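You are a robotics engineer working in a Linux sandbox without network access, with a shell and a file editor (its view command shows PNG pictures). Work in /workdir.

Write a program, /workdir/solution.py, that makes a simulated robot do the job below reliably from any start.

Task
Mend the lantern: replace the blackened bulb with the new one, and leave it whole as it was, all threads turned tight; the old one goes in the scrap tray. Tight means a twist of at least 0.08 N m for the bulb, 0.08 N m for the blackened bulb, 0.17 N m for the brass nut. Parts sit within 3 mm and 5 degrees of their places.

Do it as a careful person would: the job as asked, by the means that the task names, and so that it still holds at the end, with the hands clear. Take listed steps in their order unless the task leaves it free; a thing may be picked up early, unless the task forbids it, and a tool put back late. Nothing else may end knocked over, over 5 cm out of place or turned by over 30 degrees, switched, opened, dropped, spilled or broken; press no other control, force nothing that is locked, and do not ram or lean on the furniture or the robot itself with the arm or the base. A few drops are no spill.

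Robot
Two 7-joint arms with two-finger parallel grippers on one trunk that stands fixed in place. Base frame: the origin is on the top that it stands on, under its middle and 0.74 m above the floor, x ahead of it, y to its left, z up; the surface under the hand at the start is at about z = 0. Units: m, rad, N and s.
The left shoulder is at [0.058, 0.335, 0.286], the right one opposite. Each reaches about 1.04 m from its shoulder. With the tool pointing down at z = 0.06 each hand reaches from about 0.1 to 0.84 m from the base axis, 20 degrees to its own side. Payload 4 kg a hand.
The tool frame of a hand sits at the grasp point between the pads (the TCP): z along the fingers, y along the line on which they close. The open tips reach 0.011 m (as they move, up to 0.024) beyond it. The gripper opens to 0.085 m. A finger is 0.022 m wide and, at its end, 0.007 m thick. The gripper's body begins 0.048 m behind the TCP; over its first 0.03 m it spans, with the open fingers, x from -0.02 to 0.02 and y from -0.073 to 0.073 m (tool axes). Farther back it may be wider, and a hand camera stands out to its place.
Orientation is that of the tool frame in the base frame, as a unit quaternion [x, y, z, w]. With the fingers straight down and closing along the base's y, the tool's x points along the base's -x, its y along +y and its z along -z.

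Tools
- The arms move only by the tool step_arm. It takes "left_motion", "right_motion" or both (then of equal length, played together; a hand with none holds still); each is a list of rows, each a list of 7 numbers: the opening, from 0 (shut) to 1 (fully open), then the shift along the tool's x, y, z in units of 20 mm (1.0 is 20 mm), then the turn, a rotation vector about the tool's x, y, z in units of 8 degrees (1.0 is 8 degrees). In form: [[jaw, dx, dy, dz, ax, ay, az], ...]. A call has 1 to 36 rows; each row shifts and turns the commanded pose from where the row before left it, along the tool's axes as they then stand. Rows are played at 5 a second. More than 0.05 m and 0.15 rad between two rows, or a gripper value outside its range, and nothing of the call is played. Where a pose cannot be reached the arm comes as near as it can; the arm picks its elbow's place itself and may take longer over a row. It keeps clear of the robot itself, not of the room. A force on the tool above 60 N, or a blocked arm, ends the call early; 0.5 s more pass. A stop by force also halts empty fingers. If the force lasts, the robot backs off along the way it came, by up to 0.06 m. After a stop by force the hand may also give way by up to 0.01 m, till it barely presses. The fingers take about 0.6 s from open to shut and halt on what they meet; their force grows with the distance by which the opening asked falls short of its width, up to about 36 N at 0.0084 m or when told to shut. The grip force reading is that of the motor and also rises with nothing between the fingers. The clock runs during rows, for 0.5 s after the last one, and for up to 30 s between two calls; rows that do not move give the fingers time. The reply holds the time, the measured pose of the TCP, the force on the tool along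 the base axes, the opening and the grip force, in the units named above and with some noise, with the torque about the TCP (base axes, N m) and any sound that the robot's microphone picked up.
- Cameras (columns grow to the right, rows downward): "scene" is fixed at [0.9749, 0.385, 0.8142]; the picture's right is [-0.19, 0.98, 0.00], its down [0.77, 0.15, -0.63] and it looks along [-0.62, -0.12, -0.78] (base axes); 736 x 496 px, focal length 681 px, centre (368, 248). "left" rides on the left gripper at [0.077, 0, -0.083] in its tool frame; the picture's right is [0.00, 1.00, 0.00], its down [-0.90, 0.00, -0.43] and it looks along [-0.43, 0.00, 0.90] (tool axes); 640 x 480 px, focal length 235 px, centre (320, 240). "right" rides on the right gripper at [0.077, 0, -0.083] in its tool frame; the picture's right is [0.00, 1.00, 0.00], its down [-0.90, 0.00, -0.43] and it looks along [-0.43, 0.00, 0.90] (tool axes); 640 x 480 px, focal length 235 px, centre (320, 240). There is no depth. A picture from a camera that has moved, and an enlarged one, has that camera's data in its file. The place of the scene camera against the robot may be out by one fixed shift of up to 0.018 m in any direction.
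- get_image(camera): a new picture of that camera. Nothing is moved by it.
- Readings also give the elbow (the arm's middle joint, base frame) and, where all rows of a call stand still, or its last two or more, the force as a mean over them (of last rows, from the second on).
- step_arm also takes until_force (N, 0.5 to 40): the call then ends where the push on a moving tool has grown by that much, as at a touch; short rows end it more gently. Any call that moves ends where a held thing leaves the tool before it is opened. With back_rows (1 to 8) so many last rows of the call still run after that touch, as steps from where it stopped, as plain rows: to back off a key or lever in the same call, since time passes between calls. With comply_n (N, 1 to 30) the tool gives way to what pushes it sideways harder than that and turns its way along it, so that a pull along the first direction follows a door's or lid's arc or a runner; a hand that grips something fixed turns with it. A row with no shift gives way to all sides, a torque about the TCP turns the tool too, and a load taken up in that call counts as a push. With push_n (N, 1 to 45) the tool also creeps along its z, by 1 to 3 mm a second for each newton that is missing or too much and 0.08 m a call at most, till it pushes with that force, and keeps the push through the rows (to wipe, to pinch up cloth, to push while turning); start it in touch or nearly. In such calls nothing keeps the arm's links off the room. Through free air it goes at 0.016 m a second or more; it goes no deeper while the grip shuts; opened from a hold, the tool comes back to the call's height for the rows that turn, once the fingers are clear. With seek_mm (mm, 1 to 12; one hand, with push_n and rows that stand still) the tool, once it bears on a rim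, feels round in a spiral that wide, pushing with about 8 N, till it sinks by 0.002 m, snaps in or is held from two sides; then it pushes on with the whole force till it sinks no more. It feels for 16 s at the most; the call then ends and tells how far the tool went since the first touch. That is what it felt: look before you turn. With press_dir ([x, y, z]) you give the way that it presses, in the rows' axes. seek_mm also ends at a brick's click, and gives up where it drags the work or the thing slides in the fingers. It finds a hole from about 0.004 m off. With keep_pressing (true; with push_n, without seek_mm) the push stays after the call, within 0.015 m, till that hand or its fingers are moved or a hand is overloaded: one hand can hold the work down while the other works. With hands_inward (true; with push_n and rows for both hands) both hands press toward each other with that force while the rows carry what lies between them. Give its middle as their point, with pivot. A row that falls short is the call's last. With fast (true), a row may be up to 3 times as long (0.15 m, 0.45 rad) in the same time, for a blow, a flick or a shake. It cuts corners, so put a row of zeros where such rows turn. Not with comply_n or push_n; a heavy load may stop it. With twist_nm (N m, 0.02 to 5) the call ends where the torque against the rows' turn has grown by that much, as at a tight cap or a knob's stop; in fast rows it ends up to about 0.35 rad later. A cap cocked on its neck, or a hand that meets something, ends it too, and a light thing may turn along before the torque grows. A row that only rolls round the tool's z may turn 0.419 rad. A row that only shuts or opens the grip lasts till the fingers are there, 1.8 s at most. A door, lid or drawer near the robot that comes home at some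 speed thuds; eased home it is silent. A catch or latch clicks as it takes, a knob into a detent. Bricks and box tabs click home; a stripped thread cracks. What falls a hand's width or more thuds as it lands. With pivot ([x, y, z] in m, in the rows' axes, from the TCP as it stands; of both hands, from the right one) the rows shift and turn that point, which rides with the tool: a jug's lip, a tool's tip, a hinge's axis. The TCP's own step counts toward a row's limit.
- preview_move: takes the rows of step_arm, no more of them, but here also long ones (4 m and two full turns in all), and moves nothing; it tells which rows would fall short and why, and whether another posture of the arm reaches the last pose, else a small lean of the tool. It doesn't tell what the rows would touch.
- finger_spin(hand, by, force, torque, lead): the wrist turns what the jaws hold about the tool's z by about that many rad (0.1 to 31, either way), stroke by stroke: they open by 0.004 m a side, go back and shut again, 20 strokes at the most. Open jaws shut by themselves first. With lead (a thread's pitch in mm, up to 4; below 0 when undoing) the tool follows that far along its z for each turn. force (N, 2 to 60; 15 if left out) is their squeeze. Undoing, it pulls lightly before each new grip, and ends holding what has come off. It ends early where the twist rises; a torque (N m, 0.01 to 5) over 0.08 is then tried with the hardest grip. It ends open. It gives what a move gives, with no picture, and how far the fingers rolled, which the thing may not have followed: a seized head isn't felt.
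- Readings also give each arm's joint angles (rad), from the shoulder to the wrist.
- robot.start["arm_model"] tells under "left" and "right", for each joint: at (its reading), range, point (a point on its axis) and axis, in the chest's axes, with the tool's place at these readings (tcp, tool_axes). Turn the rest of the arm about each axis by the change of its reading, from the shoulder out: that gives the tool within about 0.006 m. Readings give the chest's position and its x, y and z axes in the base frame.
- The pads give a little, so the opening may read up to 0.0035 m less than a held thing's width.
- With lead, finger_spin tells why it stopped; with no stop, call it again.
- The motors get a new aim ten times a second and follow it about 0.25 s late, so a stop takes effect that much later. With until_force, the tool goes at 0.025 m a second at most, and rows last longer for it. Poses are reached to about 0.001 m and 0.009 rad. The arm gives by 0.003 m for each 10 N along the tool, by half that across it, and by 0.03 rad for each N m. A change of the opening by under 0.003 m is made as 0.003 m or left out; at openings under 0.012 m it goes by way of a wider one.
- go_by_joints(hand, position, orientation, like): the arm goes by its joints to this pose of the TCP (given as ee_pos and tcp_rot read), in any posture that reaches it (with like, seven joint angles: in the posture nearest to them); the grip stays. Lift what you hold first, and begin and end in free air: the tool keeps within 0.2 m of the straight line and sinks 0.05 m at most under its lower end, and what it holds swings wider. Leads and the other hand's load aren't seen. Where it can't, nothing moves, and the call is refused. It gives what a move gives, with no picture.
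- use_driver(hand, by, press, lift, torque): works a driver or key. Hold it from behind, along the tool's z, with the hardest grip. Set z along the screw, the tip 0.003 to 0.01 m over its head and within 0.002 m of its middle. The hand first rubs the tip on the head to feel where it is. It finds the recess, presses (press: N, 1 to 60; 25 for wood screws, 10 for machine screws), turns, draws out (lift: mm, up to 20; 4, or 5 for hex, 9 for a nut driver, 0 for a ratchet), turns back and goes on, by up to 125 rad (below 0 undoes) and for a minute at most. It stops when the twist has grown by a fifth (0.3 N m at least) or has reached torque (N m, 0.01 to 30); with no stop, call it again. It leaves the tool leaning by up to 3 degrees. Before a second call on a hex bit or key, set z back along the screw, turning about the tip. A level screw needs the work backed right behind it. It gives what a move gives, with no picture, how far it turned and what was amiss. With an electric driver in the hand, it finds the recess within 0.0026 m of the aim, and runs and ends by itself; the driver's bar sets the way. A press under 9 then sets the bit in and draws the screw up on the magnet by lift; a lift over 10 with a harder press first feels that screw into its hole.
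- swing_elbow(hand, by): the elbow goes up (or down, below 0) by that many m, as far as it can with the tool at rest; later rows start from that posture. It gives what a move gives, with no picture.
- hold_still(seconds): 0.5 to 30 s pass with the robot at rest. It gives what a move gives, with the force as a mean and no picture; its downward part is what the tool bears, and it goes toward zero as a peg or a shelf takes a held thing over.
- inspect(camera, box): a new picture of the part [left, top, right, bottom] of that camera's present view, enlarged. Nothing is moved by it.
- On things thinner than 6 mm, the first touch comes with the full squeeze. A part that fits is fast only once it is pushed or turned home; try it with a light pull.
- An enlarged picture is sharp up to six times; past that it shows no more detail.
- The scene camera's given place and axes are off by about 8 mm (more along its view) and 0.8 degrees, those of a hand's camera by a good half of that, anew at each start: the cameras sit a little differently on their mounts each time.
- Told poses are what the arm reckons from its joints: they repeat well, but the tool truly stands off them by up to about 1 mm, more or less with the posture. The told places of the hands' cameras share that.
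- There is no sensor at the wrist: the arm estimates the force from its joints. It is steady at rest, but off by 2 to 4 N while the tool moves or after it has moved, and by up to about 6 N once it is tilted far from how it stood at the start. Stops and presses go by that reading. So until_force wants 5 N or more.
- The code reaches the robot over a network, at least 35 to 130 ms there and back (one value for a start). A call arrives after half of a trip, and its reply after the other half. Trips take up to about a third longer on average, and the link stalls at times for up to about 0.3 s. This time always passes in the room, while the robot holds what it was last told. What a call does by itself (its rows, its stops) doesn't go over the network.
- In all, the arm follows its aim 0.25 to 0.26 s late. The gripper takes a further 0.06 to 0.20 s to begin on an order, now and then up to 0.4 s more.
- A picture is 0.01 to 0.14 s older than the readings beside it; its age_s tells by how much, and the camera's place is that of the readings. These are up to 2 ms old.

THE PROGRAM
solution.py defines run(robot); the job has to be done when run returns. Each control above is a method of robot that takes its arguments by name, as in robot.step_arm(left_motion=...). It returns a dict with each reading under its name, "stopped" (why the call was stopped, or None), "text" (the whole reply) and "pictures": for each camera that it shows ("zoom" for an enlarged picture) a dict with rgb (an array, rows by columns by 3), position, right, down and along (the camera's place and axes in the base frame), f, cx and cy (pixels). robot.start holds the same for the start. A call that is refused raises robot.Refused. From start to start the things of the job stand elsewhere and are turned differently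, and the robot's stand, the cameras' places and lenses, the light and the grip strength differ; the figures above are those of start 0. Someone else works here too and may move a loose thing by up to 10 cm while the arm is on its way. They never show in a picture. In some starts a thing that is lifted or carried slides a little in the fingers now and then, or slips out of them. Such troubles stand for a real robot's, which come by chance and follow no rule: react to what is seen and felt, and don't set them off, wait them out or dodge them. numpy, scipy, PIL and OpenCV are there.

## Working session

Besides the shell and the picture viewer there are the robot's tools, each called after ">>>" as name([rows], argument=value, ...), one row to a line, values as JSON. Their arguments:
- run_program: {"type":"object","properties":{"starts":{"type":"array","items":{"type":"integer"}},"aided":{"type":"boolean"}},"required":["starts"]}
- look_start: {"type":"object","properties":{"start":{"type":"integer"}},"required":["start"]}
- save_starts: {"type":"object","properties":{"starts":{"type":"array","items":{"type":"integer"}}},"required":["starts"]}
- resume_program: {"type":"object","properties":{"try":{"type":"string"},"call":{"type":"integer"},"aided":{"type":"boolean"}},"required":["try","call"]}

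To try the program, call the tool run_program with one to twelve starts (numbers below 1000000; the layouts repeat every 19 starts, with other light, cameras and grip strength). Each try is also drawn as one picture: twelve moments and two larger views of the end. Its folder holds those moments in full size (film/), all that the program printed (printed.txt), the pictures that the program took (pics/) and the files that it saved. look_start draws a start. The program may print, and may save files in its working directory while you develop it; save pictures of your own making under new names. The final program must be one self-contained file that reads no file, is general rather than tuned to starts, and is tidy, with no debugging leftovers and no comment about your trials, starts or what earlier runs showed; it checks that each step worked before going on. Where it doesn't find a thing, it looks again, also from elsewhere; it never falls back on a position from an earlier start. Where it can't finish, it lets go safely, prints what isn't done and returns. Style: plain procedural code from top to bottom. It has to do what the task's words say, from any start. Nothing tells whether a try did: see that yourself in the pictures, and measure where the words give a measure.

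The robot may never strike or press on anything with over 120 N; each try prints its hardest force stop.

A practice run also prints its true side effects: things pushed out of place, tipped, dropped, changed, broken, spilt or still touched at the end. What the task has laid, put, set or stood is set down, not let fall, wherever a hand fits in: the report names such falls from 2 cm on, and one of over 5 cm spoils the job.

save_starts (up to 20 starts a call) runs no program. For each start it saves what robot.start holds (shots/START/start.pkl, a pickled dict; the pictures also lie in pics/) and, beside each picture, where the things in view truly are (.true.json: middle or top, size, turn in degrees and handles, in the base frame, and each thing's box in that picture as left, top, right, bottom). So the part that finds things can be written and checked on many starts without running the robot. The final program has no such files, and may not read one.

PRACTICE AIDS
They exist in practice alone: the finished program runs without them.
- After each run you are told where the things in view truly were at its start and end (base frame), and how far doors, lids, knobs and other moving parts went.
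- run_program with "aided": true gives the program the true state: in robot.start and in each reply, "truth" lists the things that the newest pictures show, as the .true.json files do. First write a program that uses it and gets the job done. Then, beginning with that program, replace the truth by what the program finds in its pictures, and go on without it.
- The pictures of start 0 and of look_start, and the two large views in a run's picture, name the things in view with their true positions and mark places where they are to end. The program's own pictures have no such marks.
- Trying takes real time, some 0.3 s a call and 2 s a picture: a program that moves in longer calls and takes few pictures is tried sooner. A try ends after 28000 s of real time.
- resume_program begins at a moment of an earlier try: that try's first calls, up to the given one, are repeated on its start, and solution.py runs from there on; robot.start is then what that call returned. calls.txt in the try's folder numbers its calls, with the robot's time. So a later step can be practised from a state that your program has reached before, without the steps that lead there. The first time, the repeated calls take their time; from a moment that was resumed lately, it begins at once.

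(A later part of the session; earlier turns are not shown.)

```bash
cd /workdir; cat src/70_parts.py src/90_run.py; cat dev/show.sh dev/devlog.py
```

```text
# ---------------------------------------------------------------- the cage and the globe

def grip_cage(hand):
    grip(hand, 0.012, KNOB_WIDTH, lattice((-0.045, -0.078, 0.02), (0.045, 0.078, CAGE_HOLD)))


def grip_globe(hand):
    grip(hand, GLOBE_GRIP, 2 * GLOBE_RADIUS, lattice((-0.027, -0.027, 0.0), (0.027, 0.027, GLOBE_HOLD)))


def park(hand, name, radius, hold, top, opening):
    """Stand the held thing on the table; if it slips out over the table, it is left to be found there."""
    try:
        travel_to_any(hand, parking_poses(hand, radius + 0.008, hold, opening), above=0.02)
        feel_down(hand, 0.035)
    except Slipped:
        if gap(pose(hand)[0], state["lantern"]) < 0.06:
            raise
    let_go(hand, opening)
    rise(hand, max(0.0, top + 0.04 - pose(hand)[0][2]))
    note_spot(name, pose(hand)[0], radius, top)


def take_off_cage():
    hand = state["main"]
    take_turn(hand)
    let_go(hand, 0.04)
    place, axes = at_height(state["lantern"], DISH_FLOOR + CAGE_HOLD), attitude(state["outward"] + np.pi / 2)
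    travel(hand, place, axes, above=0.025)
    close_in(hand, place, axes)
    grip_cage(hand)
    if rise(hand, 0.018, longest=0.003, until_force=15):
        raise Trouble("the cage sticks")
    rise(hand, 0.094, longest=0.015)
    lantern_stands((GLOBE_RADIUS, 0.15))
    park(hand, "cage", 0.08, CAGE_HOLD, 0.128, 0.04)
    state["cage heading"] = heading_and_swing(pose(hand)[1])[0]


def take_off_globe():
    hand = state["main"]
    let_go(hand, GLOBE_CLEAR)
    place = at_height(state["lantern"], DISH_FLOOR + GLOBE_HOLD)
    close_in(hand, *travel_to_any(hand, [(place, attitude(heading)) for heading in headings_near(hand, 4)], above=0.05))
    grip_globe(hand)
    if rise(hand, 0.012, longest=0.003, until_force=15):
        raise Trouble("the globe sticks")
    rise(hand, 0.088, longest=0.015)
    lantern_stands((0.021, BULB_SEATED + BULB_LENGTH))
    park(hand, "globe", GLOBE_RADIUS + 0.02, GLOBE_HOLD, 0.094, GLOBE_CLEAR)


def find_globe(hand):
    """The middle of the standing globe, measured from straight above."""
    spot = at_height(state["spots"]["globe"], GLOBE_SHOULDER)
    for reach in (0.04, 0.13, 0.04, 0.04, 0.2, 0.04, 0.04):
        view = look_from_above(hand, spot, 0.16 if reach < 0.1 else 0.24, reach + 0.04)
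        fits = [fit_circle(view, guess, GLOBE_RADIUS, lambda colours: -brightness(colours), 0.003)
                for guess in globes_in(view, spot, reach)]
        for middle, radius, seen in sorted(fits, key=lambda fit: -fit[2])[:1]:
            if seen > 0.5 and abs(radius - GLOBE_RADIUS) < 0.0015:
                moved, spot = gap(middle, spot), middle
                note_spot("globe", spot, GLOBE_RADIUS, 0.094)
                if moved < 0.008 and reach < 0.1:
                    return spot
    raise Trouble("the globe is not to be seen")


def put_back_globe():
    hand = state["main"]
    let_go(hand, GLOBE_CLEAR)
    place = at_height(find_globe(hand), GLOBE_HOLD)
    poses = roomy([(place, attitude(heading)) for heading in headings_near(hand)], GLOBE_CLEAR, [hand, "globe"])
    close_in(hand, *travel_to_any(hand, poses, above=0.05))
    grip_globe(hand)
    del state["things"]["globe"]
    place = at_height(state["lantern"], DISH_FLOOR + GLOBE_HOLD)
    place, axes = travel_to_any(hand, [(place, attitude(heading)) for heading in headings_near(hand, 4)], above=0.1)
    if move(hand, place + 0.018 * UP, axes, until_force=8):
        raise Trouble("the globe catches on the bulb")
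    lower_into(hand, place, axes, 0.006, 0.002)
    let_go(hand, GLOBE_CLEAR)
    rise(hand, 0.06)
    lantern_stands((GLOBE_RADIUS, 0.15))


def find_cage(hand):
    """The middle of the standing cage and the heading from which the fingers close along its tabs."""
    spot, heading = at_height(state["spots"]["cage"], TAB_THICKNESS / 2), state["cage heading"]
    for reach in (0.02, 0.13, 0.02, 0.02, 0.2, 0.02, 0.02):
        place = within_reach(hand, at_height(spot, 0.175 if reach < 0.1 else 0.28))
        travel_to_any(hand, [(place, attitude(heading + turn)) for turn in (0, np.pi)])
        view = look(hand, spot, reach + 0.085)
        found = cage_in(view, spot, reach)
        if found:
            holes = tab_holes_in(view, *found)
            spot, tabs = (at_height(np.mean(holes, axis=0), spot[2]), heading_of(holes[1] - holes[0])) if holes else found
            heading += wrap(2 * (tabs + np.pi / 2 - heading)) / 2
            note_spot("cage", spot, 0.08, 0.128)
            if holes and reach < 0.1:
                return spot, heading
    raise Trouble("the cage is not to be seen")


def cage_in_hand(hand):
    """Where the middle of the held cage's foot is in the tool's frame, and how its tabs are turned there."""
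    place, axes = pose(hand)
    guess = place + (CAGE_HOLD - TAB_THICKNESS / 2) * axes[:, 2]
    view = look(hand, guess, 0.095)
    found = cage_in(view, guess, 0.015)
    holes = found and tab_holes_in(view, *found)
    if not holes:
        raise Slipped("the cage does not hang as it should")
    twist = wrap(2 * (heading_of(holes[1] - holes[0]) - heading_of(axes[:, 1]))) / 2
    return axes.T @ (np.mean(holes, axis=0) - place), twist


def put_back_cage():
    hand = state["main"]
    let_go(hand, 0.04)
    spot, heading = find_cage(hand)
    close_in(hand, *travel_to_any(hand, [(at_height(spot, CAGE_HOLD), attitude(heading + turn)) for turn in (0, np.pi)], above=0.03))
    grip_cage(hand)
    del state["things"]["cage"]
    rise(hand, 0.02)
    foot, twist = cage_in_hand(hand)
    seat = at_height(state["lantern"], DISH_FLOOR + TAB_THICKNESS / 2)
    attitudes = [attitude(state["outward"] + turn - twist) for turn in (np.pi / 2, -np.pi / 2)]
    place, axes = travel_to_any(hand, [(seat - axes @ foot, axes) for axes in attitudes], above=0.113)
    if move(hand, place + 0.024 * UP, axes, until_force=8):
        raise Trouble("the cage catches on the globe")
    lower_into(hand, place, axes, 0.012, 0.0014)
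    let_go(hand, 0.04)
    rise(hand, 0.04)
    lantern_stands((0.045, 0.15), (0.03, 0.165), (0.013, 0.184))


# ---------------------------------------------------------------- the bulbs

def reach_round_bulb(hand, foot):
    """Bring the open fingers down round the glass of the bulb that stands in the socket."""
    let_go(hand, BULB_CLEAR + 0.004)
    place = at_height(state["lantern"], foot + BULB_HOLD)
    close_in(hand, *travel_to_any(hand, [(place, attitude(heading)) for heading in headings_near(hand, 4)], above=0.04))


def unscrew_old_bulb(hand):
    reach_round_bulb(hand, BULB_SEATED)
    for _ in range(4):
        reply = command("finger_spin", hand=hand, by=-4 * np.pi, lead=-1000 * BULB_PITCH)
        if "still held" in reply["text"]:
            break
    else:
        raise Trouble("the blackened bulb does not come out")
    grip(hand, BULB_GRIP, 2 * BULB_RADIUS, lattice((-0.015, -0.015, 0.0), (0.015, 0.015, BULB_HOLD)))
    if rise(hand, 0.025, longest=0.004, until_force=12):
        raise Trouble("the blackened bulb sticks in the socket")
    lantern_stands((0.021, SOCKET_TOP))


def find_tray(hand):
    for z in (0.2, 0.3, 0.3):
        view = look_from_above(hand, state["tray"].mean(0), z)
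        tray = tray_in(view, state["tray"].mean(0), 0.3)
        if tray is not None:
            state["tray"] = tray
            return view
    raise Trouble("the tray is not to be seen")


def tray_poses():
    """Poses that hold the bulb aslant with its foot on the floor of the tray."""
    corners = state["tray"]
    length = heading_of(max(corners[1] - corners[0], corners[2] - corners[1], key=np.linalg.norm))
    for lean in np.radians([54, 42]):
        middle = at_height(corners.mean(0), TRAY_FLOOR + BULB_LENGTH / 2 * np.cos(lean) + 0.005 * np.sin(lean))
        for turn in np.radians([0, 180, 22, -22, 158, 202, 45, -45, 135, 225, 70, -70, 110, 250]):
            axes = attitude(length + turn, lean)
            yield middle - (BULB_HOLD - BULB_LENGTH / 2) * axes[:, 2], axes


def scrap_old_bulb():
    hand = state["main"]
    unscrew_old_bulb(hand)
    find_tray(hand)
    place, _ = travel_to_any(hand, roomy(tray_poses(), BULB_CLEAR, [hand, "coloured"]), above=0.02)
    move(hand, place, longest=0.003, until_force=6)
    let_go(hand, BULB_CLEAR)
    rise(hand, 0.06)


def find_bulb(hand):
    """The middle of the lying bulb's glass, measured from straight above, and the heading of its tip."""
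    spot = at_height(state["spots"]["bulb"], BULB_RADIUS)
    for reach in (0.14, 0.14, 0.3, 0.3):
        view = look_from_above(hand, spot, 0.2 if reach < 0.2 else 0.33)
        for guess in filter(on_open_table, white_things_in(view, spot, reach)):
            note_spot("bulb", guess, 0.05, 2 * BULB_RADIUS)
            for _ in range(2):
                found = bulb_in(look_from_above(hand, guess, 0.13, 0.075), guess)
                if found is None:
                    break
                if gap(found[0], guess) < 0.012:
                    return found
                guess = found[0]
    raise Trouble("the new bulb is not to be seen")


def bulb_grips(glass, heading):
    """Poses that take the lying bulb by its glass with the wrist leaning toward its tip, the handiest first."""
    points = np.vstack([hand_points(BULB_CLEAR), hand_points(2 * BULB_RADIUS)])
    for roll in np.radians([0, 10, -10, 20, -20]):
        for lean in np.radians([-30, 45, 35, -20, -10]):
            axes = turned(roll * unit(heading)) @ attitude(heading + np.pi * (lean < 0), lean)
            place = glass - 0.003 * unit(heading) - (tip_reach(2 * BULB_RADIUS) - 0.008) * axes[:, 2]
            lift = max(0.0, 0.003 - (place + points @ axes.T)[:, 2].min()) / -axes[2, 2]
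            if lift < 0.005:
                yield place - lift * axes[:, 2], axes


def pick_new_bulb(hand):
    """Take the bulb off the table; where its foot is in the tool's frame, and the way to its tip."""
    let_go(hand, BULB_CLEAR)
    glass, heading = find_bulb(hand)
    place, axes = travel_to_any(hand, roomy(bulb_grips(glass, heading), BULB_CLEAR, [hand, "bulb"]), above=0.04)
    if not white_things_in(look(hand, glass, 0.06), glass, 0.012):
        raise Slipped("the new bulb has been moved")
    close_in(hand, place, axes)
    place, axes = pose(hand)
    foot = axes.T @ (glass - (BULB_LENGTH - BULB_GLASS / 2) * unit(heading) - place) * [1, 0, 1]
    way = axes.T @ unit(heading) * [1, 0, 1]
    ball = lattice((-0.012,) * 3, (0.012,) * 3)
    grip(hand, BULB_GRIP, 2 * BULB_RADIUS, np.vstack([ball + foot + s * way for s in (0.012, 0.04, 0.067)]))
    del state["things"]["bulb"]
    return foot, way


def stand_new_bulb():
    """Take the new bulb up, turn it upright and stand it in the socket."""
    hand = state["main"]
    foot, way = pick_new_bulb(hand)
    rise(hand, 0.04)
    seat, lean = at_height(state["lantern"], BULB_LOOSE), np.arctan2(way[0], -way[2])
    poses = [(seat - axes @ foot, axes) for axes in (attitude(heading, lean) for heading in headings_near(hand, 18))]
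    place, axes = travel_to_any(hand, roomy(poses, BULB_CLEAR, [hand, "lantern"]), above=0.04)
    look(hand, seat + 0.04 * UP, 0.05)
    lower_into(hand, place, axes, SOCKET_TOP - BULB_LOOSE, 0.002)
    let_go(hand, BULB_CLEAR)
    rise(hand, 0.07)
    lantern_stands((0.025, BULB_LOOSE + BULB_LENGTH))


def screw_in_new_bulb():
    hand = state["main"]
    reach_round_bulb(hand, BULB_LOOSE)
    for _ in range(4):
        reply = command("finger_spin", hand=hand, by=4 * np.pi, lead=1000 * BULB_PITCH, torque=0.15)
        if reply["stopped"]:
            break
    else:
        raise Trouble("the new bulb does not get tight")
    let_go(hand, BULB_CLEAR + 0.004)
    rise(hand, 0.05)
    lantern_stands((0.021, BULB_SEATED + BULB_LENGTH))


# ---------------------------------------------------------------- the job

def job():
    prepare()
    for nut in state["nuts"]:
        undo_nut(nut)
        with_retries(park_nut, nut)
    with_retries(take_off_cage)
    with_retries(take_off_globe)
    with_retries(scrap_old_bulb)
    with_retries(stand_new_bulb)
    screw_in_new_bulb()
    with_retries(put_back_globe)
    with_retries(put_back_cage)
    for nut in state["nuts"][::-1]:
        with_retries(start_nut, nut)
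        do_up_nut(nut)
    rest(state["working"])


def run(robot):
    hands = ("left", "right")
    state.update(robot=robot, now=dict(robot.start), things={}, spots={}, load={hand: [] for hand in hands},
                 opening={hand: FULL_OPENING for hand in hands}, mount={hand: np.zeros(6) for hand in hands})
    try:
        job()
        print("Done.")
    except (Trouble, robot.Refused) as trouble:
        print(f"Not done: {trouble}.")
#!/bin/sh
# show.sh dir step [width]: the log of one step without the routine lines
awk -v s="$2" '/^## /{on=($2 ~ s)} on' /workdir/runs/$1/log.txt | grep -v "^[0-9]* pic$" | grep -v "^[0-9]* \(try_travel\|stroke_nut\|roll_nut\|measure_nut\)[^{!]*$" | sed 's/<[a-z_<]*//' | cut -c1-${3:-170}


# ---- development log
import inspect as _inspect, pickle as _pickle, traceback as _tb
np.set_printoptions(precision=4, suppress=True, linewidth=220)
LOG = open("log.txt", "w")
def log(*a): print(*a, file=LOG, flush=True)
def truth(name): return [t for t in state["now"].get("truth", []) if t["name"] == name and "centre" in t]
_command = command
_seen = {}
def _who(): return "<".join([f.function for f in _inspect.stack()[2:8] if f.function not in ("follow", "move", "rise", "run", "job", "<module>", "wrapped", "with_retries")][:3])
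def command(control, **arguments):
    reply = _command(control, **arguments)
    state["calls"] = state.get("calls", 0) + 1
    if control in ("inspect", "get_image"):
        s = "%d pic" % state["calls"]; p, R = pose(state.get("last", "left"))
    else:
        hands = [h for h in ("left", "right") if h + "_motion" in arguments or arguments.get("hand") == h] or [state.get("last", "left")]
        h = state["last"] = hands[0]
        p, R = pose(h); y, sw = heading_and_swing(R)
        s = "%d %s %s t%.0f %s y%.0f l%.0f F%s M%.2f w%.1f/%.0f" % (state["calls"], _who()[:50], h[0], reply["clock"], " ".join("%.1f" % x for x in p * 1000), np.degrees(wrap(y)), np.degrees(np.linalg.norm(sw)), np.round(reply[h + "_force"]).astype(int), reply[h + "_moment"][2], reply[h + "_gripper_width"] * 1000, reply[h + "_finger_force"])
        ex = [l for l in reply["text"].split("\n") if not l.startswith(("left_", "right_", "chest", "clock", "left joints", "right joints"))]
        if ex: s += " !" + "|".join(ex).replace("; the commanded pose now lies on the row's line, as far along as the tool got", "").replace("the force on the tool changed by as much as was asked", "force").replace("; the commanded pose is now the measured one", "").replace("stopped in ", "")
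    count = {}
    for t in reply.get("truth", []):
        if "centre" not in t: continue
        k = t["name"].split()[-1] if t["name"] != "blackened bulb" else "old"
        if k == "nut": k += str(count.setdefault(k, 0)); count["nut"] += 1
        v = (t["centre"], t["yaw"], t["tilt"])
        if k in _seen and _seen[k] != v:
            c = np.array(t["centre"]); s += " {%s %s y%d t%d" % (k, (c * 1000).round().astype(int), t["yaw"], t["tilt"])
            if np.linalg.norm(c - p) < 0.1: s += " hand%s" % (R.T @ (c - p) * 1000).round(1)
            s += "}"
        _seen[k] = v
    log(s)
    return reply
_in_reach = in_reach
def in_reach(hand, poses):
    r = _in_reach(hand, poses); state["calls"] = state.get("calls", 0) + 1
    if not r: log("%d no reach" % state["calls"], _who(), poses[-1][0], "y%.0f" % np.degrees(heading_and_swing(poses[-1][1])[0]), "top %.3f" % max(p[0][2] for p in poses))
    return r
def _short(x):
    if isinstance(x, (list, tuple)): return "(" + ", ".join(_short(e) for e in x) + ")"
    if isinstance(x, (float, np.floating)): return "%.5f" % x
    return str(x).replace("\n", "")
def _wrap(name):
    f = globals()[name]
    def wrapped(*a, **k):
        try: r = f(*a, **k)
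        except Trouble as e:
            log("  RAISE", name, repr(e)); raise
        log("  =", name, _short(r)[:200]); return r
    globals()[name] = wrapped
def _step(name):
    f = globals()[name]
    def wrapped(*a, **k):
        log("## %s at call %d t%.0f" % (name, state.get("calls", 0), state["now"]["clock"]))
        keep = {k: v for k, v in state.items() if k not in ("robot", "now")}
        keep["start"] = {k: v for k, v in state["robot"].start.items() if k != "truth"}
        _pickle.dump(keep, open("state_%03d_%s.pkl" % (state.get("calls", 0), name), "wb"))
        try: return f(*a, **k)
        except Trouble as e:
            log("  RAISE", name, repr(e), [x.name for x in _tb.extract_tb(e.__traceback__)][-4:]); raise
    globals()[name] = wrapped
for _n in "solve_mount see_nut measure_nut is_free find_globe find_cage cage_in_hand find_bulb pick_new_bulb".split():
    if _n in globals(): _wrap(_n)
for _n in "prepare undo_nut park_nut take_off_cage take_off_globe scrap_old_bulb stand_new_bulb screw_in_new_bulb put_back_globe put_back_cage start_nut do_up_nut".split():
    if _n in globals(): _step(_n)
```

```bash
cd /workdir; cat src/20_pictures.py src/30_finders.py
```

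```text
# ---------------------------------------------------------------- pictures

def mounted(picture, mount):
    """A picture with its camera's place and axes, corrected by a shift and a turn of the mount."""
    axes = np.column_stack([picture["right"], picture["down"], picture["along"]])
    return dict(picture, place=picture["position"] + axes @ mount[:3], axes=axes @ turned(mount[3:]))


def project(view, points):
    local = (np.asarray(points) - view["place"]) @ view["axes"]
    return view["f"] * local[..., :2] / np.maximum(local[..., 2:], 1e-4) + [view["cx"], view["cy"]]


def onto_level(view, point, z):
    """Where the line of sight through a point meets the level z."""
    sight = point - view["place"]
    return view["place"] + sight * (z - view["place"][2]) / sight[2]


def hand_camera(hand):
    """The hand's camera as it stands now, without a new picture."""
    start = state["robot"].start
    first, (place, axes) = mounted(start["pictures"][hand], state["mount"][hand]), pose(hand)
    since = axes @ Rotation.from_quat(start[f"{hand}_tcp_rot"]).as_matrix().T
    return dict(first, place=place + since @ (first["place"] - start[f"{hand}_ee_pos"]), axes=since @ first["axes"])


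def look(hand, middle=None, reach=None):
    """A new picture from the hand, enlarged to what lies within reach of middle."""
    if middle is None:
        return mounted(command("get_image", camera=hand)["pictures"][hand], state["mount"][hand])
    camera = hand_camera(hand)
    size = np.array(camera["rgb"].shape[1::-1])
    pixels = project(camera, circle(middle, reach))
    half = size * np.clip((np.ptp(pixels, axis=0) / size).max(), 1 / 6, 1) / 2
    centre = np.clip((pixels.min(0) + pixels.max(0)) / 2, half, size - half)
    box = [int(round(x)) for x in (*(centre - half), *(centre + half))]
    return mounted(command("inspect", camera=hand, box=box)["pictures"]["zoom"], state["mount"][hand])


def colours_at(view, points, blur=0.0):
    """Colours at a two-dimensional array of points; NaN outside the picture."""
    image = view["rgb"].astype(np.float32)
    if blur:
        image = cv2.GaussianBlur(image, (0, 0), blur)
    pixels = np.clip(project(view, points) - 0.5, -9, 9999).astype(np.float32)
    return cv2.remap(image, pixels[..., 0], pixels[..., 1], cv2.INTER_LINEAR, borderValue=(np.nan,) * 3)


def level_grid(middle, reach, z, cell):
    steps = np.arange(-round(reach / cell), round(reach / cell) + 1) * cell
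    x, y = np.meshgrid(middle[0] + steps, middle[1] + steps)
    return np.stack([x, y, np.full_like(x, z)], -1)


def share(values, kernel):
    """For each cell, the mean of the values under the kernel."""
    return cv2.filter2D(values.astype(np.float32), -1, kernel / kernel.sum(), borderType=cv2.BORDER_CONSTANT)


def peaks(score, grid, least, apart, most):
    score, found = np.nan_to_num(score), []
    while len(found) < most and score.max() > least:
        found.append(grid.reshape(-1, 3)[score.argmax()])
        score[gap(grid, found[-1]) < apart] = -np.inf
    return found


def patches(mask, grid, least):
    """The points of each connected patch of at least this area, the largest first."""
    labels, count = ndimage.label(mask)
    areas = np.bincount(labels.ravel())[1:] * gap(grid[0, 0], grid[0, 1]) ** 2
    return [grid[labels == i + 1] for i in np.argsort(-areas) if areas[i] > least]


def brightness(colours):
    return colours.mean(-1)


def yellowness(colours):
    return colours[..., :2].mean(-1) - colours[..., 2]


def warmth(colours):
    return (colours[..., 0] - colours[..., 2]) / (brightness(colours) + 1e-3)


def is_brass(colours):
    red, green, blue = np.moveaxis(colours, -1, 0)
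    return (blue < 0.62 * green) & (green > 0.62 * red) & (yellowness(colours) > 35)


def against_table(view, grid, blur=0.0):
    """Colours on a grid, as multiples of the colour of the table round its middle."""
    colours = colours_at(view, grid, blur)
    near = colours[(gap(grid, grid.mean((0, 1))) < 0.35) & (np.abs(warmth(colours)) < 0.25)]
    if len(near) == 0:
        return colours * np.nan
    return colours / np.median(near[brightness(near) > 0.6 * np.percentile(brightness(near), 85)], axis=0)


def fit_circle(view, middle, radius, feature, leeway, rays=72):
    """Fit a level circle at whose edge the feature falls: its middle, its radius and the share of the edge seen."""
    ways = circle(np.zeros(3), 1.0, rays)
    fit = np.array([middle[0], middle[1], radius])
    for span in (leeway, leeway / 2, leeway / 3):
        start = at_height(fit, middle[2])
        radii = fit[2] + np.linspace(-1.3, 1.3, 105) * span
        levels = feature(colours_at(view, start + radii[None, :, None] * ways[:, None], 1.0))
        fall = np.nan_to_num(-ndimage.gaussian_filter1d(levels, 0.00012 / (radii[1] - radii[0]), order=1))[:, 12:-12]
        sharp = fall.max(1) > max(1e-6, 0.3 * np.percentile(fall.max(1), 70))
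        if sharp.sum() < rays / 4:
            return middle, radius, 0.0
        edge = (start + radii[12:-12][fall.argmax(1), None] * ways)[sharp]

        def misses(x):
            return np.append(gap(edge, x) - x[2], 0.3 * (x[2] - radius))

        for scale in (span / 3, 0.0002):
            fit = least_squares(misses, fit, loss="cauchy", f_scale=scale, x_scale=0.001).x
    return at_height(fit, middle[2]), fit[2], np.sum(np.abs(misses(fit)[:-1]) < 0.0005) / rays


# ---------------------------------------------------------------- finding things in a picture

def dishes_in(view, middle, reach):
    """Places where a dark round dish with brass on it may stand, the likeliest first."""
    cell = 0.005
    grid = level_grid(middle, reach, DISH_TOP, cell)
    colours = colours_at(view, grid)
    dark = brightness(colours) < 0.62 * np.percentile(brightness(view["rgb"]), 70)
    rim = disc(0.112, cell) - disc(0.05, cell, 0.112)
    around = disc(0.17, cell) - disc(0.135, cell, 0.17)
    brass = share(is_brass(colours), disc(0.085, cell)) > 0.003
    return peaks(share(dark, rim) - share(dark, around) + 0.2 * brass, grid, 0.3, 0.1, 3)


def nuts_in(view, middle, reach):
    """Middle and radius of each nut's top face as it shows at the level of middle, the nearest first."""
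    cell = 0.001
    grid = level_grid(middle, reach + 0.02, middle[2], cell)
    colours = colours_at(view, grid, 0.7)
    brass = is_brass(colours)
    if not brass.any():
        return []
    face = np.where(brass, np.minimum(1, yellowness(colours) / np.percentile(yellowness(colours)[brass], 40)), 0)
    score = share(face, disc(0.012, cell) - disc(0.004, cell, 0.012)) - share(face, disc(0.02, cell) - disc(0.014, cell, 0.02))
    fits = [fit_circle(view, place, NUT_RADIUS, yellowness, 0.003) for place in peaks(score, grid, 0.4, 0.02, 4)]
    return sorted(((place, radius) for place, radius, seen in fits
                   if seen > 0.5 and abs(radius / NUT_RADIUS - 1) < 0.2 and gap(place, middle) < reach),
                  key=lambda fit: gap(fit[0], middle))


def solve_mount(sightings, nuts):
    """The camera's mount and the nuts' places that best explain where the nuts were sighted, and the misfit."""
    def misses(x):
        tops = [at_height(x[6 + 2 * i:], NUT_TOP) for i in (0, 1)]
        errors = [(project(mounted(picture, x[:6]), tops[i]) - pixel) / picture["f"]
                  * np.linalg.norm(tops[i] - picture["position"]) / 0.0004 for picture, i, pixel in sightings]
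        return np.concatenate(errors + [x[:3] / 0.004, x[3:6] / 0.006, [(gap(*tops) - 2 * STUD_RADIUS) / 0.0002]])

    x = least_squares(misses, np.r_[np.zeros(6), nuts[0][:2], nuts[1][:2]], loss="soft_l1", f_scale=2, x_scale=0.001).x
    return x[:6], [at_height(x[6:], NUT_TOP), at_height(x[8:], NUT_TOP)], np.median(np.abs(misses(x))) * 0.0004


def bare_table_in(view, grid):
    colours = against_table(view, grid, 1.0)
    level = brightness(colours)
    smooth = np.hypot(*np.gradient(level)) < 0.035
    return smooth & (level > 0.75) & (level < 1.4) & (np.abs(warmth(colours)) < 0.06) & (gap(grid, view["place"]) < 0.42)


def coloured_things_in(view, middle, reach):
    """Outlines of the red and the wooden things."""
    grid = level_grid(middle, reach, TRAY_TOP, 0.002)
    warm = cv2.morphologyEx((warmth(against_table(view, grid)) > 0.3).astype(np.uint8), cv2.MORPH_OPEN, np.ones((5, 5)))
    return patches(warm, grid, 0.002)


def tray_in(view, middle, reach):
    """The corners of the red tray's rim, if all of it shows."""
    grid = level_grid(middle, reach, TRAY_TOP, 0.002)
    colours = against_table(view, grid)
    red = (colours[..., 0] > 1.7 * colours[..., 1]) & (colours[..., 0] > 0.25)
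    for patch in patches(red, grid, 0.012):
        frame = cv2.minAreaRect(patch[:, :2].astype(np.float32))
        if np.abs(np.sort(frame[1]) - [0.12, 0.16]).max() < 0.02:
            return np.array([at_height(corner, TRAY_TOP) for corner in cv2.boxPoints(frame)], float)
    return None


def leaflet_in(views, lantern):
    """The leaning leaflet as a flight of slabs, from the edge that it stands on."""
    grid = level_grid(lantern, 0.45, 0.0, 0.003)
    paper = np.zeros(grid.shape[:2], np.uint8)
    for view in views:
        colours = against_table(view, grid, 0.7)
        tint = np.nan_to_num(warmth(colours))
        seen = (tint > 0.05) & (tint < 0.2) & (brightness(colours) > 0.7) & (gap(grid, lantern) < 0.45)
        paper |= cv2.morphologyEx(seen.astype(np.uint8), cv2.MORPH_OPEN, np.ones((3, 3)))
    for patch in patches(cv2.morphologyEx(paper, cv2.MORPH_CLOSE, np.ones((7, 7))), grid, 0.01)[:1]:
        hull = cv2.approxPolyDP(cv2.convexHull(patch[:, :2].astype(np.float32)), 0.006, True)[:, 0]
        corners = [at_height(corner, 0.0) for corner in hull]
        edges = [(a, b) for a, b in zip(corners, corners[1:] + corners[:1]) if np.cross(b - a, lantern - a)[2] < 0]
        if edges:
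            a, b = max(edges, key=lambda edge: gap(*edge))
            along = (b - a) / gap(a, b)
            spare, back = max(0.01, LEAFLET_LENGTH - gap(a, b)), np.cross(UP, along)
            return [([end + depth * back for end in (a - spare * along, b + spare * along)
                      for depth in (step * LEAFLET_DEPTH / 10, LEAFLET_DEPTH + 0.02)], (step + 1) * LEAFLET_TOP / 10)
                    for step in range(10)]
    return []


def white_things_in(view, middle, reach):
    """Places where something white and as small as the bulb's glass lies, the likeliest first."""
    cell = 0.002
    grid = level_grid(middle, reach + 0.05, BULB_RADIUS, cell)
    white = np.nan_to_num(against_table(view, grid).min(-1), nan=1.0)
    score = share(white, disc(0.011, cell)) - np.maximum(1, share(np.maximum(white, 1), disc(0.046, cell) - disc(0.036, cell, 0.046)))
    return peaks(score * (gap(grid, middle) < reach), grid, 0.08, 0.05, 4)


def bulb_in(view, middle):
    """The middle of the lying bulb's glass and the heading from its base to its tip."""
    cell = 0.0005
    grid = level_grid(middle, 0.075, middle[2], cell)
    white = np.nan_to_num(against_table(view, grid, 1.0).min(-1))
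    level = (1 + np.median(white[gap(grid, middle) < 0.008])) / 2
    glass = cv2.morphologyEx((white > level).astype(np.uint8), cv2.MORPH_OPEN, disc(0.007, cell).astype(np.uint8))
    for patch in patches(glass, grid, 0.0006):
        centre = patch.mean(0)
        spreads, ways = np.linalg.eigh(np.cov(patch[:, :2].T))
        way = at_height(ways[:, 1], 0.0)
        if level < 1.04 or gap(centre, middle) > 0.02 or not 0.036 < np.ptp(patch @ way) < 0.07 or spreads[0] > 0.011 ** 2:
            continue
        steps, sides = np.arange(0.03, 0.046, 0.0003), np.linspace(-0.006, 0.006, 9)[:, None, None] * np.cross(UP, way)
        ribs = [np.nanmedian(np.abs(np.diff(brightness(colours_at(view, centre + steps[:, None] * end + sides, 1.0)).mean(0))))
                for end in (way, -way)]
        return centre, heading_of(way if ribs[0] < ribs[1] else -way)
    return None


def cage_in(view, middle, reach):
    """The middle of the cage's foot, at the level of middle, and the heading of its tabs."""
    cell = 0.0015
    grid = level_grid(middle, reach + 0.095, middle[2], cell)
    dark = brightness(against_table(view, grid)) < 0.6
    local = level_grid(np.zeros(3), 0.095, 0.0, cell)
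    ring = share(dark, disc(0.044, cell, 0.095) - disc(0.037, cell, 0.095))
    best, found = 0.95, None
    for heading in np.radians(np.arange(0, 180, 4)):
        along, across = np.abs(local @ unit(heading)), np.abs(local @ unit(heading + np.pi / 2))
        tabs = (along > 0.045) & (along < 0.077) & (across < 0.009)
        beside = (along > 0.056) & (along < 0.09) & (across < 0.026) & ((across > 0.014) | (along > 0.082))
        score = (0.5 * ring + share(dark, 1.0 * tabs) - share(dark, 1.0 * beside)) * (gap(grid, middle) < reach)
        if score.max() > best:
            best, found = score.max(), (grid.reshape(-1, 3)[score.argmax()], heading)
    return found


def tab_holes_in(view, middle, heading):
    """The holes of both tabs, seen against the table; their known distance gives their height."""
    holes = []
    for guess in (middle + side * STUD_RADIUS * unit(heading) for side in (1, -1)):
        grid = level_grid(guess, 0.009, middle[2], 0.0002)
        level = np.nan_to_num(brightness(colours_at(view, grid, 1.0)))
        near = level[gap(grid, guess) < 0.006]
        light = level > (np.percentile(near, 25) + np.percentile(near, 93)) / 2
        spots = [patch.mean(0) for patch in patches(light, grid, 0.000012) if np.ptp(patch, axis=0).max() < 2.6 * TAB_HOLE]
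        if not spots:
            return None
        holes.append(min(spots, key=lambda spot: gap(spot, guess)))
    return [view["place"] + (hole - view["place"]) * 2 * STUD_RADIUS / gap(*holes) for hole in holes]


def globes_in(view, middle, reach):
    """Middles of faint round outlines as wide as the globe, at the level of middle, the likeliest first."""
    cell = 0.001
    grid = level_grid(middle, reach + 0.035, middle[2], cell)
    level = ndimage.gaussian_filter(np.nan_to_num(brightness(against_table(view, grid, 1.0)), nan=1.0), 0.8)
    slopes = np.gradient(level)
    rim = disc(GLOBE_RADIUS + 0.001, cell) - disc(GLOBE_RADIUS - 0.001, cell, GLOBE_RADIUS + 0.001)
    outward = (np.indices(rim.shape) - len(rim) // 2) * cell / GLOBE_RADIUS
    score = sum(cv2.filter2D(slope / np.maximum(np.hypot(*slopes), 0.008), -1, way * rim / rim.sum())
                for slope, way in zip(slopes, outward))
    return peaks(score * (gap(grid, middle) < reach), grid, 0.25, 0.03, 3)
```

```bash
cd /workdir; for s in 0 9 17; do echo == $s; dev/show.sh 015_start$s "screw_in" 420 | tail -8; done
```

```text
== 0
## screw_in_new_bulb at call 229 t591
230 set_opening l t592 390.8 234.5 193.8 y-80 l60 F[0 1 0] M0.04 w49.8/0
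234 close_in l t596 390.0 247.1 177.9 y-80 l0 F[-1  1 -1] M0.04 w49.8/0
235 close_in l t598 389.2 246.0 137.5 y-80 l0 F[0 2 0] M-0.10 w49.8/0
236 screw_in_new_bulb l t649 388.4 247.7 131.0 y99 l1 F[-2  1  0] M0.06 w47.9/0 !fingers rolled: 12.566|strokes: 5 {bulb [389 247 101] y-48 t0 hand[ 1.  0. 30.]}
237 screw_in_new_bulb l t691 388.5 247.1 127.9 y91 l1 F[-2  2  0] M0.09 w47.9/0 !fingers rolled: 6.126|strokes: 5|stopped: the twist at the wrist rose to the torque asked for {bulb [389 247  98] y-47 t0 hand[ 0.2 -0.2 29.9]}
238 set_opening l t692 388.5 247.1 127.9 y91 l1 F[-2  1  0] M0.09 w50.9/0
239 screw_in_new_bulb l t693 388.4 247.1 178.1 y91 l1 F[0 1 0] M-0.02 w50.9/0
== 9
## screw_in_new_bulb at call 281 t648
282 set_opening r t648 239.8 -398.8 188.4 y-130 l80 F[-2  4  2] M-0.83 w49.9/0
286 close_in r t653 249.0 -388.7 176.9 y-130 l0 F[-1  0  0] M0.17 w49.9/0
287 close_in r t655 249.0 -389.4 138.4 y-130 l0 F[-1  0  1] M0.08 w49.9/0
288 screw_in_new_bulb r t715 252.1 -383.6 129.8 y-130 l1 F[-1  1  0] M-0.01 w48.0/0 !fingers rolled: 12.566|strokes: 5 {bulb [ 247 -389  101] y-93 t0 hand[-7.6 -0.6 28.7]}
289 screw_in_new_bulb r t765 241.9 -388.2 128.9 y171 l1 F[0 0 2] M-0.05 w32.3/44 !fingers rolled: 3.787|strokes: 7|stopped: the arm has no room for the strokes {bulb [ 247 -389   99] y58 t0 hand[ 4.8  0.3 30. ]}
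290 set_opening r t766 241.9 -388.2 128.9 y171 l1 F[1 0 1] M-0.04 w49.6/0
291 screw_in_new_bulb r t768 242.0 -388.2 178.9 y171 l1 F[-2  1  0] M-0.30 w49.9/0
== 17
## screw_in_new_bulb at call 263 t626
264 set_opening r t627 251.0 -377.7 194.4 y71 l60 F[-1 -6  0] M-0.05 w49.7/0
268 close_in r t631 246.5 -389.4 178.4 y71 l0 F[ 0 -2  1] M0.06 w49.7/0
269 close_in r t634 247.4 -387.9 138.1 y71 l0 F[ 1 -2  1] M-0.09 w49.7/0
270 screw_in_new_bulb r t693 247.0 -388.5 130.8 y72 l1 F[-1  0  0] M0.02 w48.0/0 !fingers rolled: 12.566|strokes: 5 {bulb [ 247 -389  101] y73 t0 hand[ 0.6 -0.4 29.8]}
271 screw_in_new_bulb r t734 247.4 -389.6 127.7 y126 l1 F[ 0 -2  1] M-0.03 w48.0/0 !fingers rolled: 5.934|strokes: 4|stopped: the twist at the wrist rose to the torque asked for {bulb [ 247 -389   98] y73 t0 hand[-0.3  0.2 29.7]}
272 set_opening r t735 247.4 -389.6 127.7 y126 l1 F[ 0 -2  1] M-0.04 w50.9/0
273 screw_in_new_bulb r t736 246.6 -389.4 178.4 y126 l1 F[-1 -1  0] M-0.03 w50.9/0
```

```bash
cd /workdir; echo == 14; tail -22 runs/015_start14/log.txt | cut -c1-200; echo == 2; tail -14 runs/015_start2/log.txt | cut -c1-250; echo == 12; tail -14 runs/015_start12/log.txt | cut -c1-300; ls runs/015_start14 runs/015_start14/pics
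```

```text
== 14
23 try_travel<calibrate<prepare r t23 241.0 -386.7 339.2 y-135 l0 F[ 0 -1  2] M-0.20 w85.2/0
24 pic
  = solve_mount ([-0.0029 -0.0035  0.0011  0.0047  0.0012  0.0012], ([ 0.2008 -0.3424  0.075 ], [ 0.2943 -0.4356  0.075 ]), 0.00006)
26 try_travel<survey<prepare r t24 247.8 -388.2 350.2 y-135 l0 F[0 0 1] M-0.12 w85.2/0
27 pic
29 try_travel<survey<prepare r t29 248.3 -389.3 350.1 y45 l0 F[1 0 0] M0.05 w85.2/0
30 pic
32 try_travel<survey<prepare r t32 481.6 -621.4 350.0 y45 l0 F[0 0 0] M0.00 w85.2/0
33 pic
## undo_nut at call 33 t32
35 try_travel<travel_to_any<rest r t35 449.9 -718.2 339.3 y90 l0 F[0 0 1] M-0.02 w85.2/0
37 try_travel<calibrate<undo_nut l t38 213.1 -260.2 339.8 y45 l0 F[ 0  2 -1] M-0.08 w85.2/0
38 pic
39 no reach try_travel<calibrate<undo_nut [ 0.2278 -0.3133  0.225 ] y45 top 0.340
40 no reach try_travel<calibrate<undo_nut [ 0.2278 -0.3133  0.225 ] y45 top 0.340
41 no reach try_travel<calibrate<undo_nut [ 0.2278 -0.3133  0.225 ] y-225 top 0.340
42 no reach try_travel<calibrate<undo_nut [ 0.2278 -0.3133  0.225 ] y-225 top 0.340
43 no reach try_travel<calibrate<undo_nut [ 0.2278 -0.3133  0.225 ] y-135 top 0.340
44 no reach try_travel<calibrate<undo_nut [ 0.2278 -0.3133  0.225 ] y-135 top 0.340
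45 no reach try_travel<calibrate<undo_nut [ 0.2139 -0.2598  0.34  ] y-135 top 0.340
46 no reach try_travel<calibrate<undo_nut [ 0.2139 -0.2598  0.34  ] y-135 top 0.340
  RAISE undo_nut Trouble('the left camera does not see the nuts well enough') ['wrapped', 'undo_nut', 'calibrate']
== 2
  = is_free True
## park_nut at call 109 t230
110 carry_nut<park_nut l t231 201.3 -337.8 108.7 y93 l15 F[ 2  1 -1] M0.02 w24.5/24 {nut0 [ 201 -342   89] y65 t0 hand[-1.   0.6 20.1]}
111 carry_nut<park_nut l t232 236.0 -311.8 108.4 y118 l15 F[0 0 0] M0.08 w24.5/25 {nut0 [ 238 -316   88] y90 t0 hand[-0.8  0.3 20.9]}
112 park_nut l t233 236.0 -312.0 98.2 y118 l15 F[-1  1  0] M0.29 w24.5/25 {nut0 [ 238 -316   78] y90 t0 hand[-0.9  0.2 20.7]}
113 feel_down<park_nut l t236 235.7 -311.7 84.0 y118 l15 F[ 0 -1  2] M0.14 w24.5/25 !row 11 (left hand): force {nut0 [ 238 -316   64] y90 t0 hand[-0.5  0.1 20.6]}
114 set_opening<let_go<park_nut l t236 235.6 -311.7 83.9 y118 l15 F[ 0 -1  1] M0.14 w31.7/0
115 park_nut l t238 236.4 -311.9 112.7 y118 l15 F[0 1 1] M-0.04 w31.7/0
116 pic
  = see_nut ([ 0.2378 -0.316   0.0723], [ 0.2378 -0.3159  0.072 ], 0.01238)
## undo_nut at call 116 t238
118 try_travel<travel_to_any<rest l t239 236.4 -311.6 118.5 y118 l15 F[0 0 1] M0.09 w31.7/0
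119 try_travel<travel_to_any<rest l t242 251.3 1.3 330.0 y126 l3 F[-1  0  1] M0.05 w31.7/0 !the left upper arm leant on something, up to 34 N|stops so far: 1|row 12 (left hand): the arm was blocked (upper arm on something outside)
  RAISE undo_nut Trouble('stopped in row 12 (left hand): the arm was blocked (upper arm on something outside); the commanded pose is now the measured one') ['rest', 'travel_to_any', 'try_travel', 'follow']
== 12
410 stroke_nut<start_nut l t954 197.7 -336.7 95.1 y118 l15 F[0 1 1] M0.04 w31.9/0 {nut0 [ 201 -342   73] y110 t0 hand[ 0.2 -0.4 23. ]}
411 stroke_nut<start_nut l t955 197.7 -336.9 93.9 y118 l15 F[0 1 2] M-0.09 w31.9/0
412 stroke_nut<start_nut l t965 198.5 -336.8 94.2 y118 l15 F[0 1 0] M0.00 w32.3/0 {nut0 [ 201 -342   72] y21 t0 hand[-0.2  0.3 22.9]}
413 stroke_nut<start_nut l t966 196.6 -336.6 94.5 y118 l15 F[-1  1  0] M0.03 w32.3/0
414 stroke_nut<start_nut l t976 196.6 -337.1 94.9 y118 l15 F[-1  1  0] M0.02 w31.5/0 {nut0 [ 201 -342   72] y-52 t0 hand[ 0.2 -1.6 23.8]}
415 measure_nut<start_nut l t977 200.0 -336.3 94.8 y93 l15 F[-1  1  0] M-0.18 w31.5/0
416 pic
  = see_nut ([ 0.2007 -0.3412  0.08  ], [ 0.2007 -0.3417  0.0812], 0.01223)
  = measure_nut 0.00500
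## do_up_nut at call 416 t977
417 roll_nut<do_up_nut l t978 197.0 -337.7 92.9 y118 l15 F[-1  1  0] M0.01 w31.5/0
418 roll_nut<do_up_nut l t979 194.1 -329.2 93.5 y118 l15 F[ 0  0 -1] M0.14 w27.7/0
419 roll_nut<do_up_nut l t982 195.0 -334.9 92.7 y118 l15 F[2 4 0] M0.08 w28.1/1 !left hand out of reach, approached as far as the arm can: row 3 (row 3: the arm would meet the other arm; short by 0.006 m and 0.0 rad) {nut0 [ 201 -342   72] y-63 t0 hand[ 3.5 -1.9 22.3]}
  RAISE do_up_nut Trouble('the left hand fell short of its path') ['wrapped', 'do_up_nut', 'roll_nut', 'follow']
runs/015_start14:
calls.txt
film
film.png
log.txt
pics
printed.txt
solution.py
state_000_prepare.pkl
state_033_undo_nut.pkl

runs/015_start14/pics:
000_left.json
000_left.png
000_right.json
000_right.png
000_scene.json
000_scene.png
003_scene.json
003_scene.png
009_right.json
009_right.png
010_zoom.json
010_zoom.png
013_zoom.json
013_zoom.png
016_zoom.json
016_zoom.png
020_zoom.json
020_zoom.png
023_zoom.json
023_zoom.png
026_zoom.json
026_zoom.png
030_right.json
030_right.png
034_right.json
034_right.png
037_right.json
037_right.png
043_zoom.json
043_zoom.png
```

```bash
cd /workdir; cat dev/kin.py; cat dev/t1.py; ls dev; head -30 runs/015_start14/log.txt | cut -c1-160; cat runs/015_start14/calls.txt | tail -5 | cut -c1-200
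```

```text
import numpy as np, pickle
from scipy.spatial.transform import Rotation as Rot
def load(s): return pickle.load(open(f'/workdir/shots/{s}/start.pkl','rb'))
class Arm:
    def __init__(s,st,hand):
        m=st['arm_model'][hand]
        s.at=np.array(m['at']); s.rng=np.array(m['range']); s.pt=np.array(m['point'])+np.array(st['chest position']); s.ax=np.array(m['axis']); s.ax/=np.linalg.norm(s.ax,axis=1)[:,None]
        s.tcp=np.array(m['tcp'])+np.array(st['chest position']); s.R=np.array(m['tool_axes']).T
    def fk(s,q):
        R=np.eye(3); t=np.zeros(3); P=[];A=[]
        for i in range(7):
            P.append(R@s.pt[i]+t); A.append(R@s.ax[i])
            Ri=Rot.from_rotvec(s.ax[i]*(q[i]-s.at[i])).as_matrix()
            t=R@(s.pt[i]-Ri@s.pt[i])+t; R=R@Ri
        return R@s.tcp+t,R@s.R,np.array(P),np.array(A)
    def ik(s,p,Rt,q0,n=80):
        q=np.array(q0,float)
        for k in range(n):
            t,R,P,A=s.fk(q)
            e=np.r_[p-t,0.3*Rot.from_matrix(Rt@R.T).as_rotvec()]
            if np.linalg.norm(e)<2e-5: break
            J=np.vstack([np.cross(A,t-P).T,0.3*A.T])
            free=np.ones(7,bool)
            for _ in range(3):
                Jf=J*free
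                d=Jf.T@np.linalg.solve(Jf@Jf.T+1e-4*np.eye(6),e)
                bad=((q+d<s.rng[:,0])&(q<=s.rng[:,0]+1e-6))|((q+d>s.rng[:,1])&(q>=s.rng[:,1]-1e-6))
                if not bad.any(): break
                free&=~bad
            d*=min(1,0.4/np.abs(d).max())
            q=np.clip(q+d,s.rng[:,0],s.rng[:,1])
        return q,np.linalg.norm(e)
def down(yaw):
    return Rot.from_euler('z',yaw).as_matrix()@np.diag([-1.,1,-1])
import glob,pickle,json,sys,warnings
sys.path.insert(0,'/workdir/dev')
for f in sorted(glob.glob('/workdir/src/[0-4]*.py')): exec(open(f).read())
from util import pic
np.set_printoptions(precision=2,suppress=True,linewidth=200)
A=np.array([0.3889,0.2475,0]);B=np.array([0.2475,-0.3889,0])
def lant(s): return (A,np.radians(45)) if s%19 in (0,6) else (B,np.radians(-45))
build.sh
devlog.py
ed.py
kin.py
last.sh
lib0.py
lib1.py
lib2.py
mont.py
show.sh
stance.py
t1.py
util.py
## prepare at call 0 t0
1 find_lantern<prepare l t1 456.4 -58.1 372.1 y0 l0 F[0 0 0] M0.01 w85.2/0
2 find_lantern<prepare r t2 400.2 -446.1 360.4 y0 l0 F[0 0 0] M0.00 w85.2/0
3 pic
5 try_travel<travel_to_any<rest l t6 288.4 106.5 380.3 y136 l0 F[ 0  1 -1] M-0.09 w85.2/0
7 try_travel<find_lantern<prepare r t10 285.1 -390.1 350.1 y135 l0 F[ 0 -1  2] M0.05 w85.2/0
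8 pic
9 pic
11 try_travel<calibrate<prepare r t14 242.1 -386.2 339.6 y45 l0 F[1 0 2] M0.01 w85.2/0
12 pic
14 try_travel<calibrate<prepare r t15 241.2 -386.7 225.1 y45 l0 F[0 0 2] M0.08 w85.2/0
15 pic
17 try_travel<calibrate<prepare r t18 242.2 -386.8 225.1 y135 l0 F[ 0 -1  2] M0.01 w85.2/0
18 pic
20 try_travel<calibrate<prepare r t21 242.0 -387.5 225.7 y-135 l0 F[0 0 1] M-0.15 w85.2/0
21 pic
23 try_travel<calibrate<prepare r t23 241.0 -386.7 339.2 y-135 l0 F[ 0 -1  2] M-0.20 w85.2/0
24 pic
  = solve_mount ([-0.0029 -0.0035  0.0011  0.0047  0.0012  0.0012], ([ 0.2008 -0.3424  0.075 ], [ 0.2943 -0.4356  0.075 ]), 0.00006)
26 try_travel<survey<prepare r t24 247.8 -388.2 350.2 y-135 l0 F[0 0 1] M-0.12 w85.2/0
27 pic
29 try_travel<survey<prepare r t29 248.3 -389.3 350.1 y45 l0 F[1 0 0] M0.05 w85.2/0
30 pic
32 try_travel<survey<prepare r t32 481.6 -621.4 350.0 y45 l0 F[0 0 0] M0.00 w85.2/0
33 pic
## undo_nut at call 33 t32
35 try_travel<travel_to_any<rest r t35 449.9 -718.2 339.3 y90 l0 F[0 0 1] M-0.02 w85.2/0
37 try_travel<calibrate<undo_nut l t38 213.1 -260.2 339.8 y45 l0 F[ 0  2 -1] M-0.08 w85.2/0
38 pic
39 no reach try_travel<calibrate<undo_nut [ 0.2278 -0.3133  0.225 ] y45 top 0.340
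42 38.7 s preview_move
43 38.8 s preview_move
44 38.9 s preview_move
45 38.9 s preview_move
46 39.0 s preview_move
```

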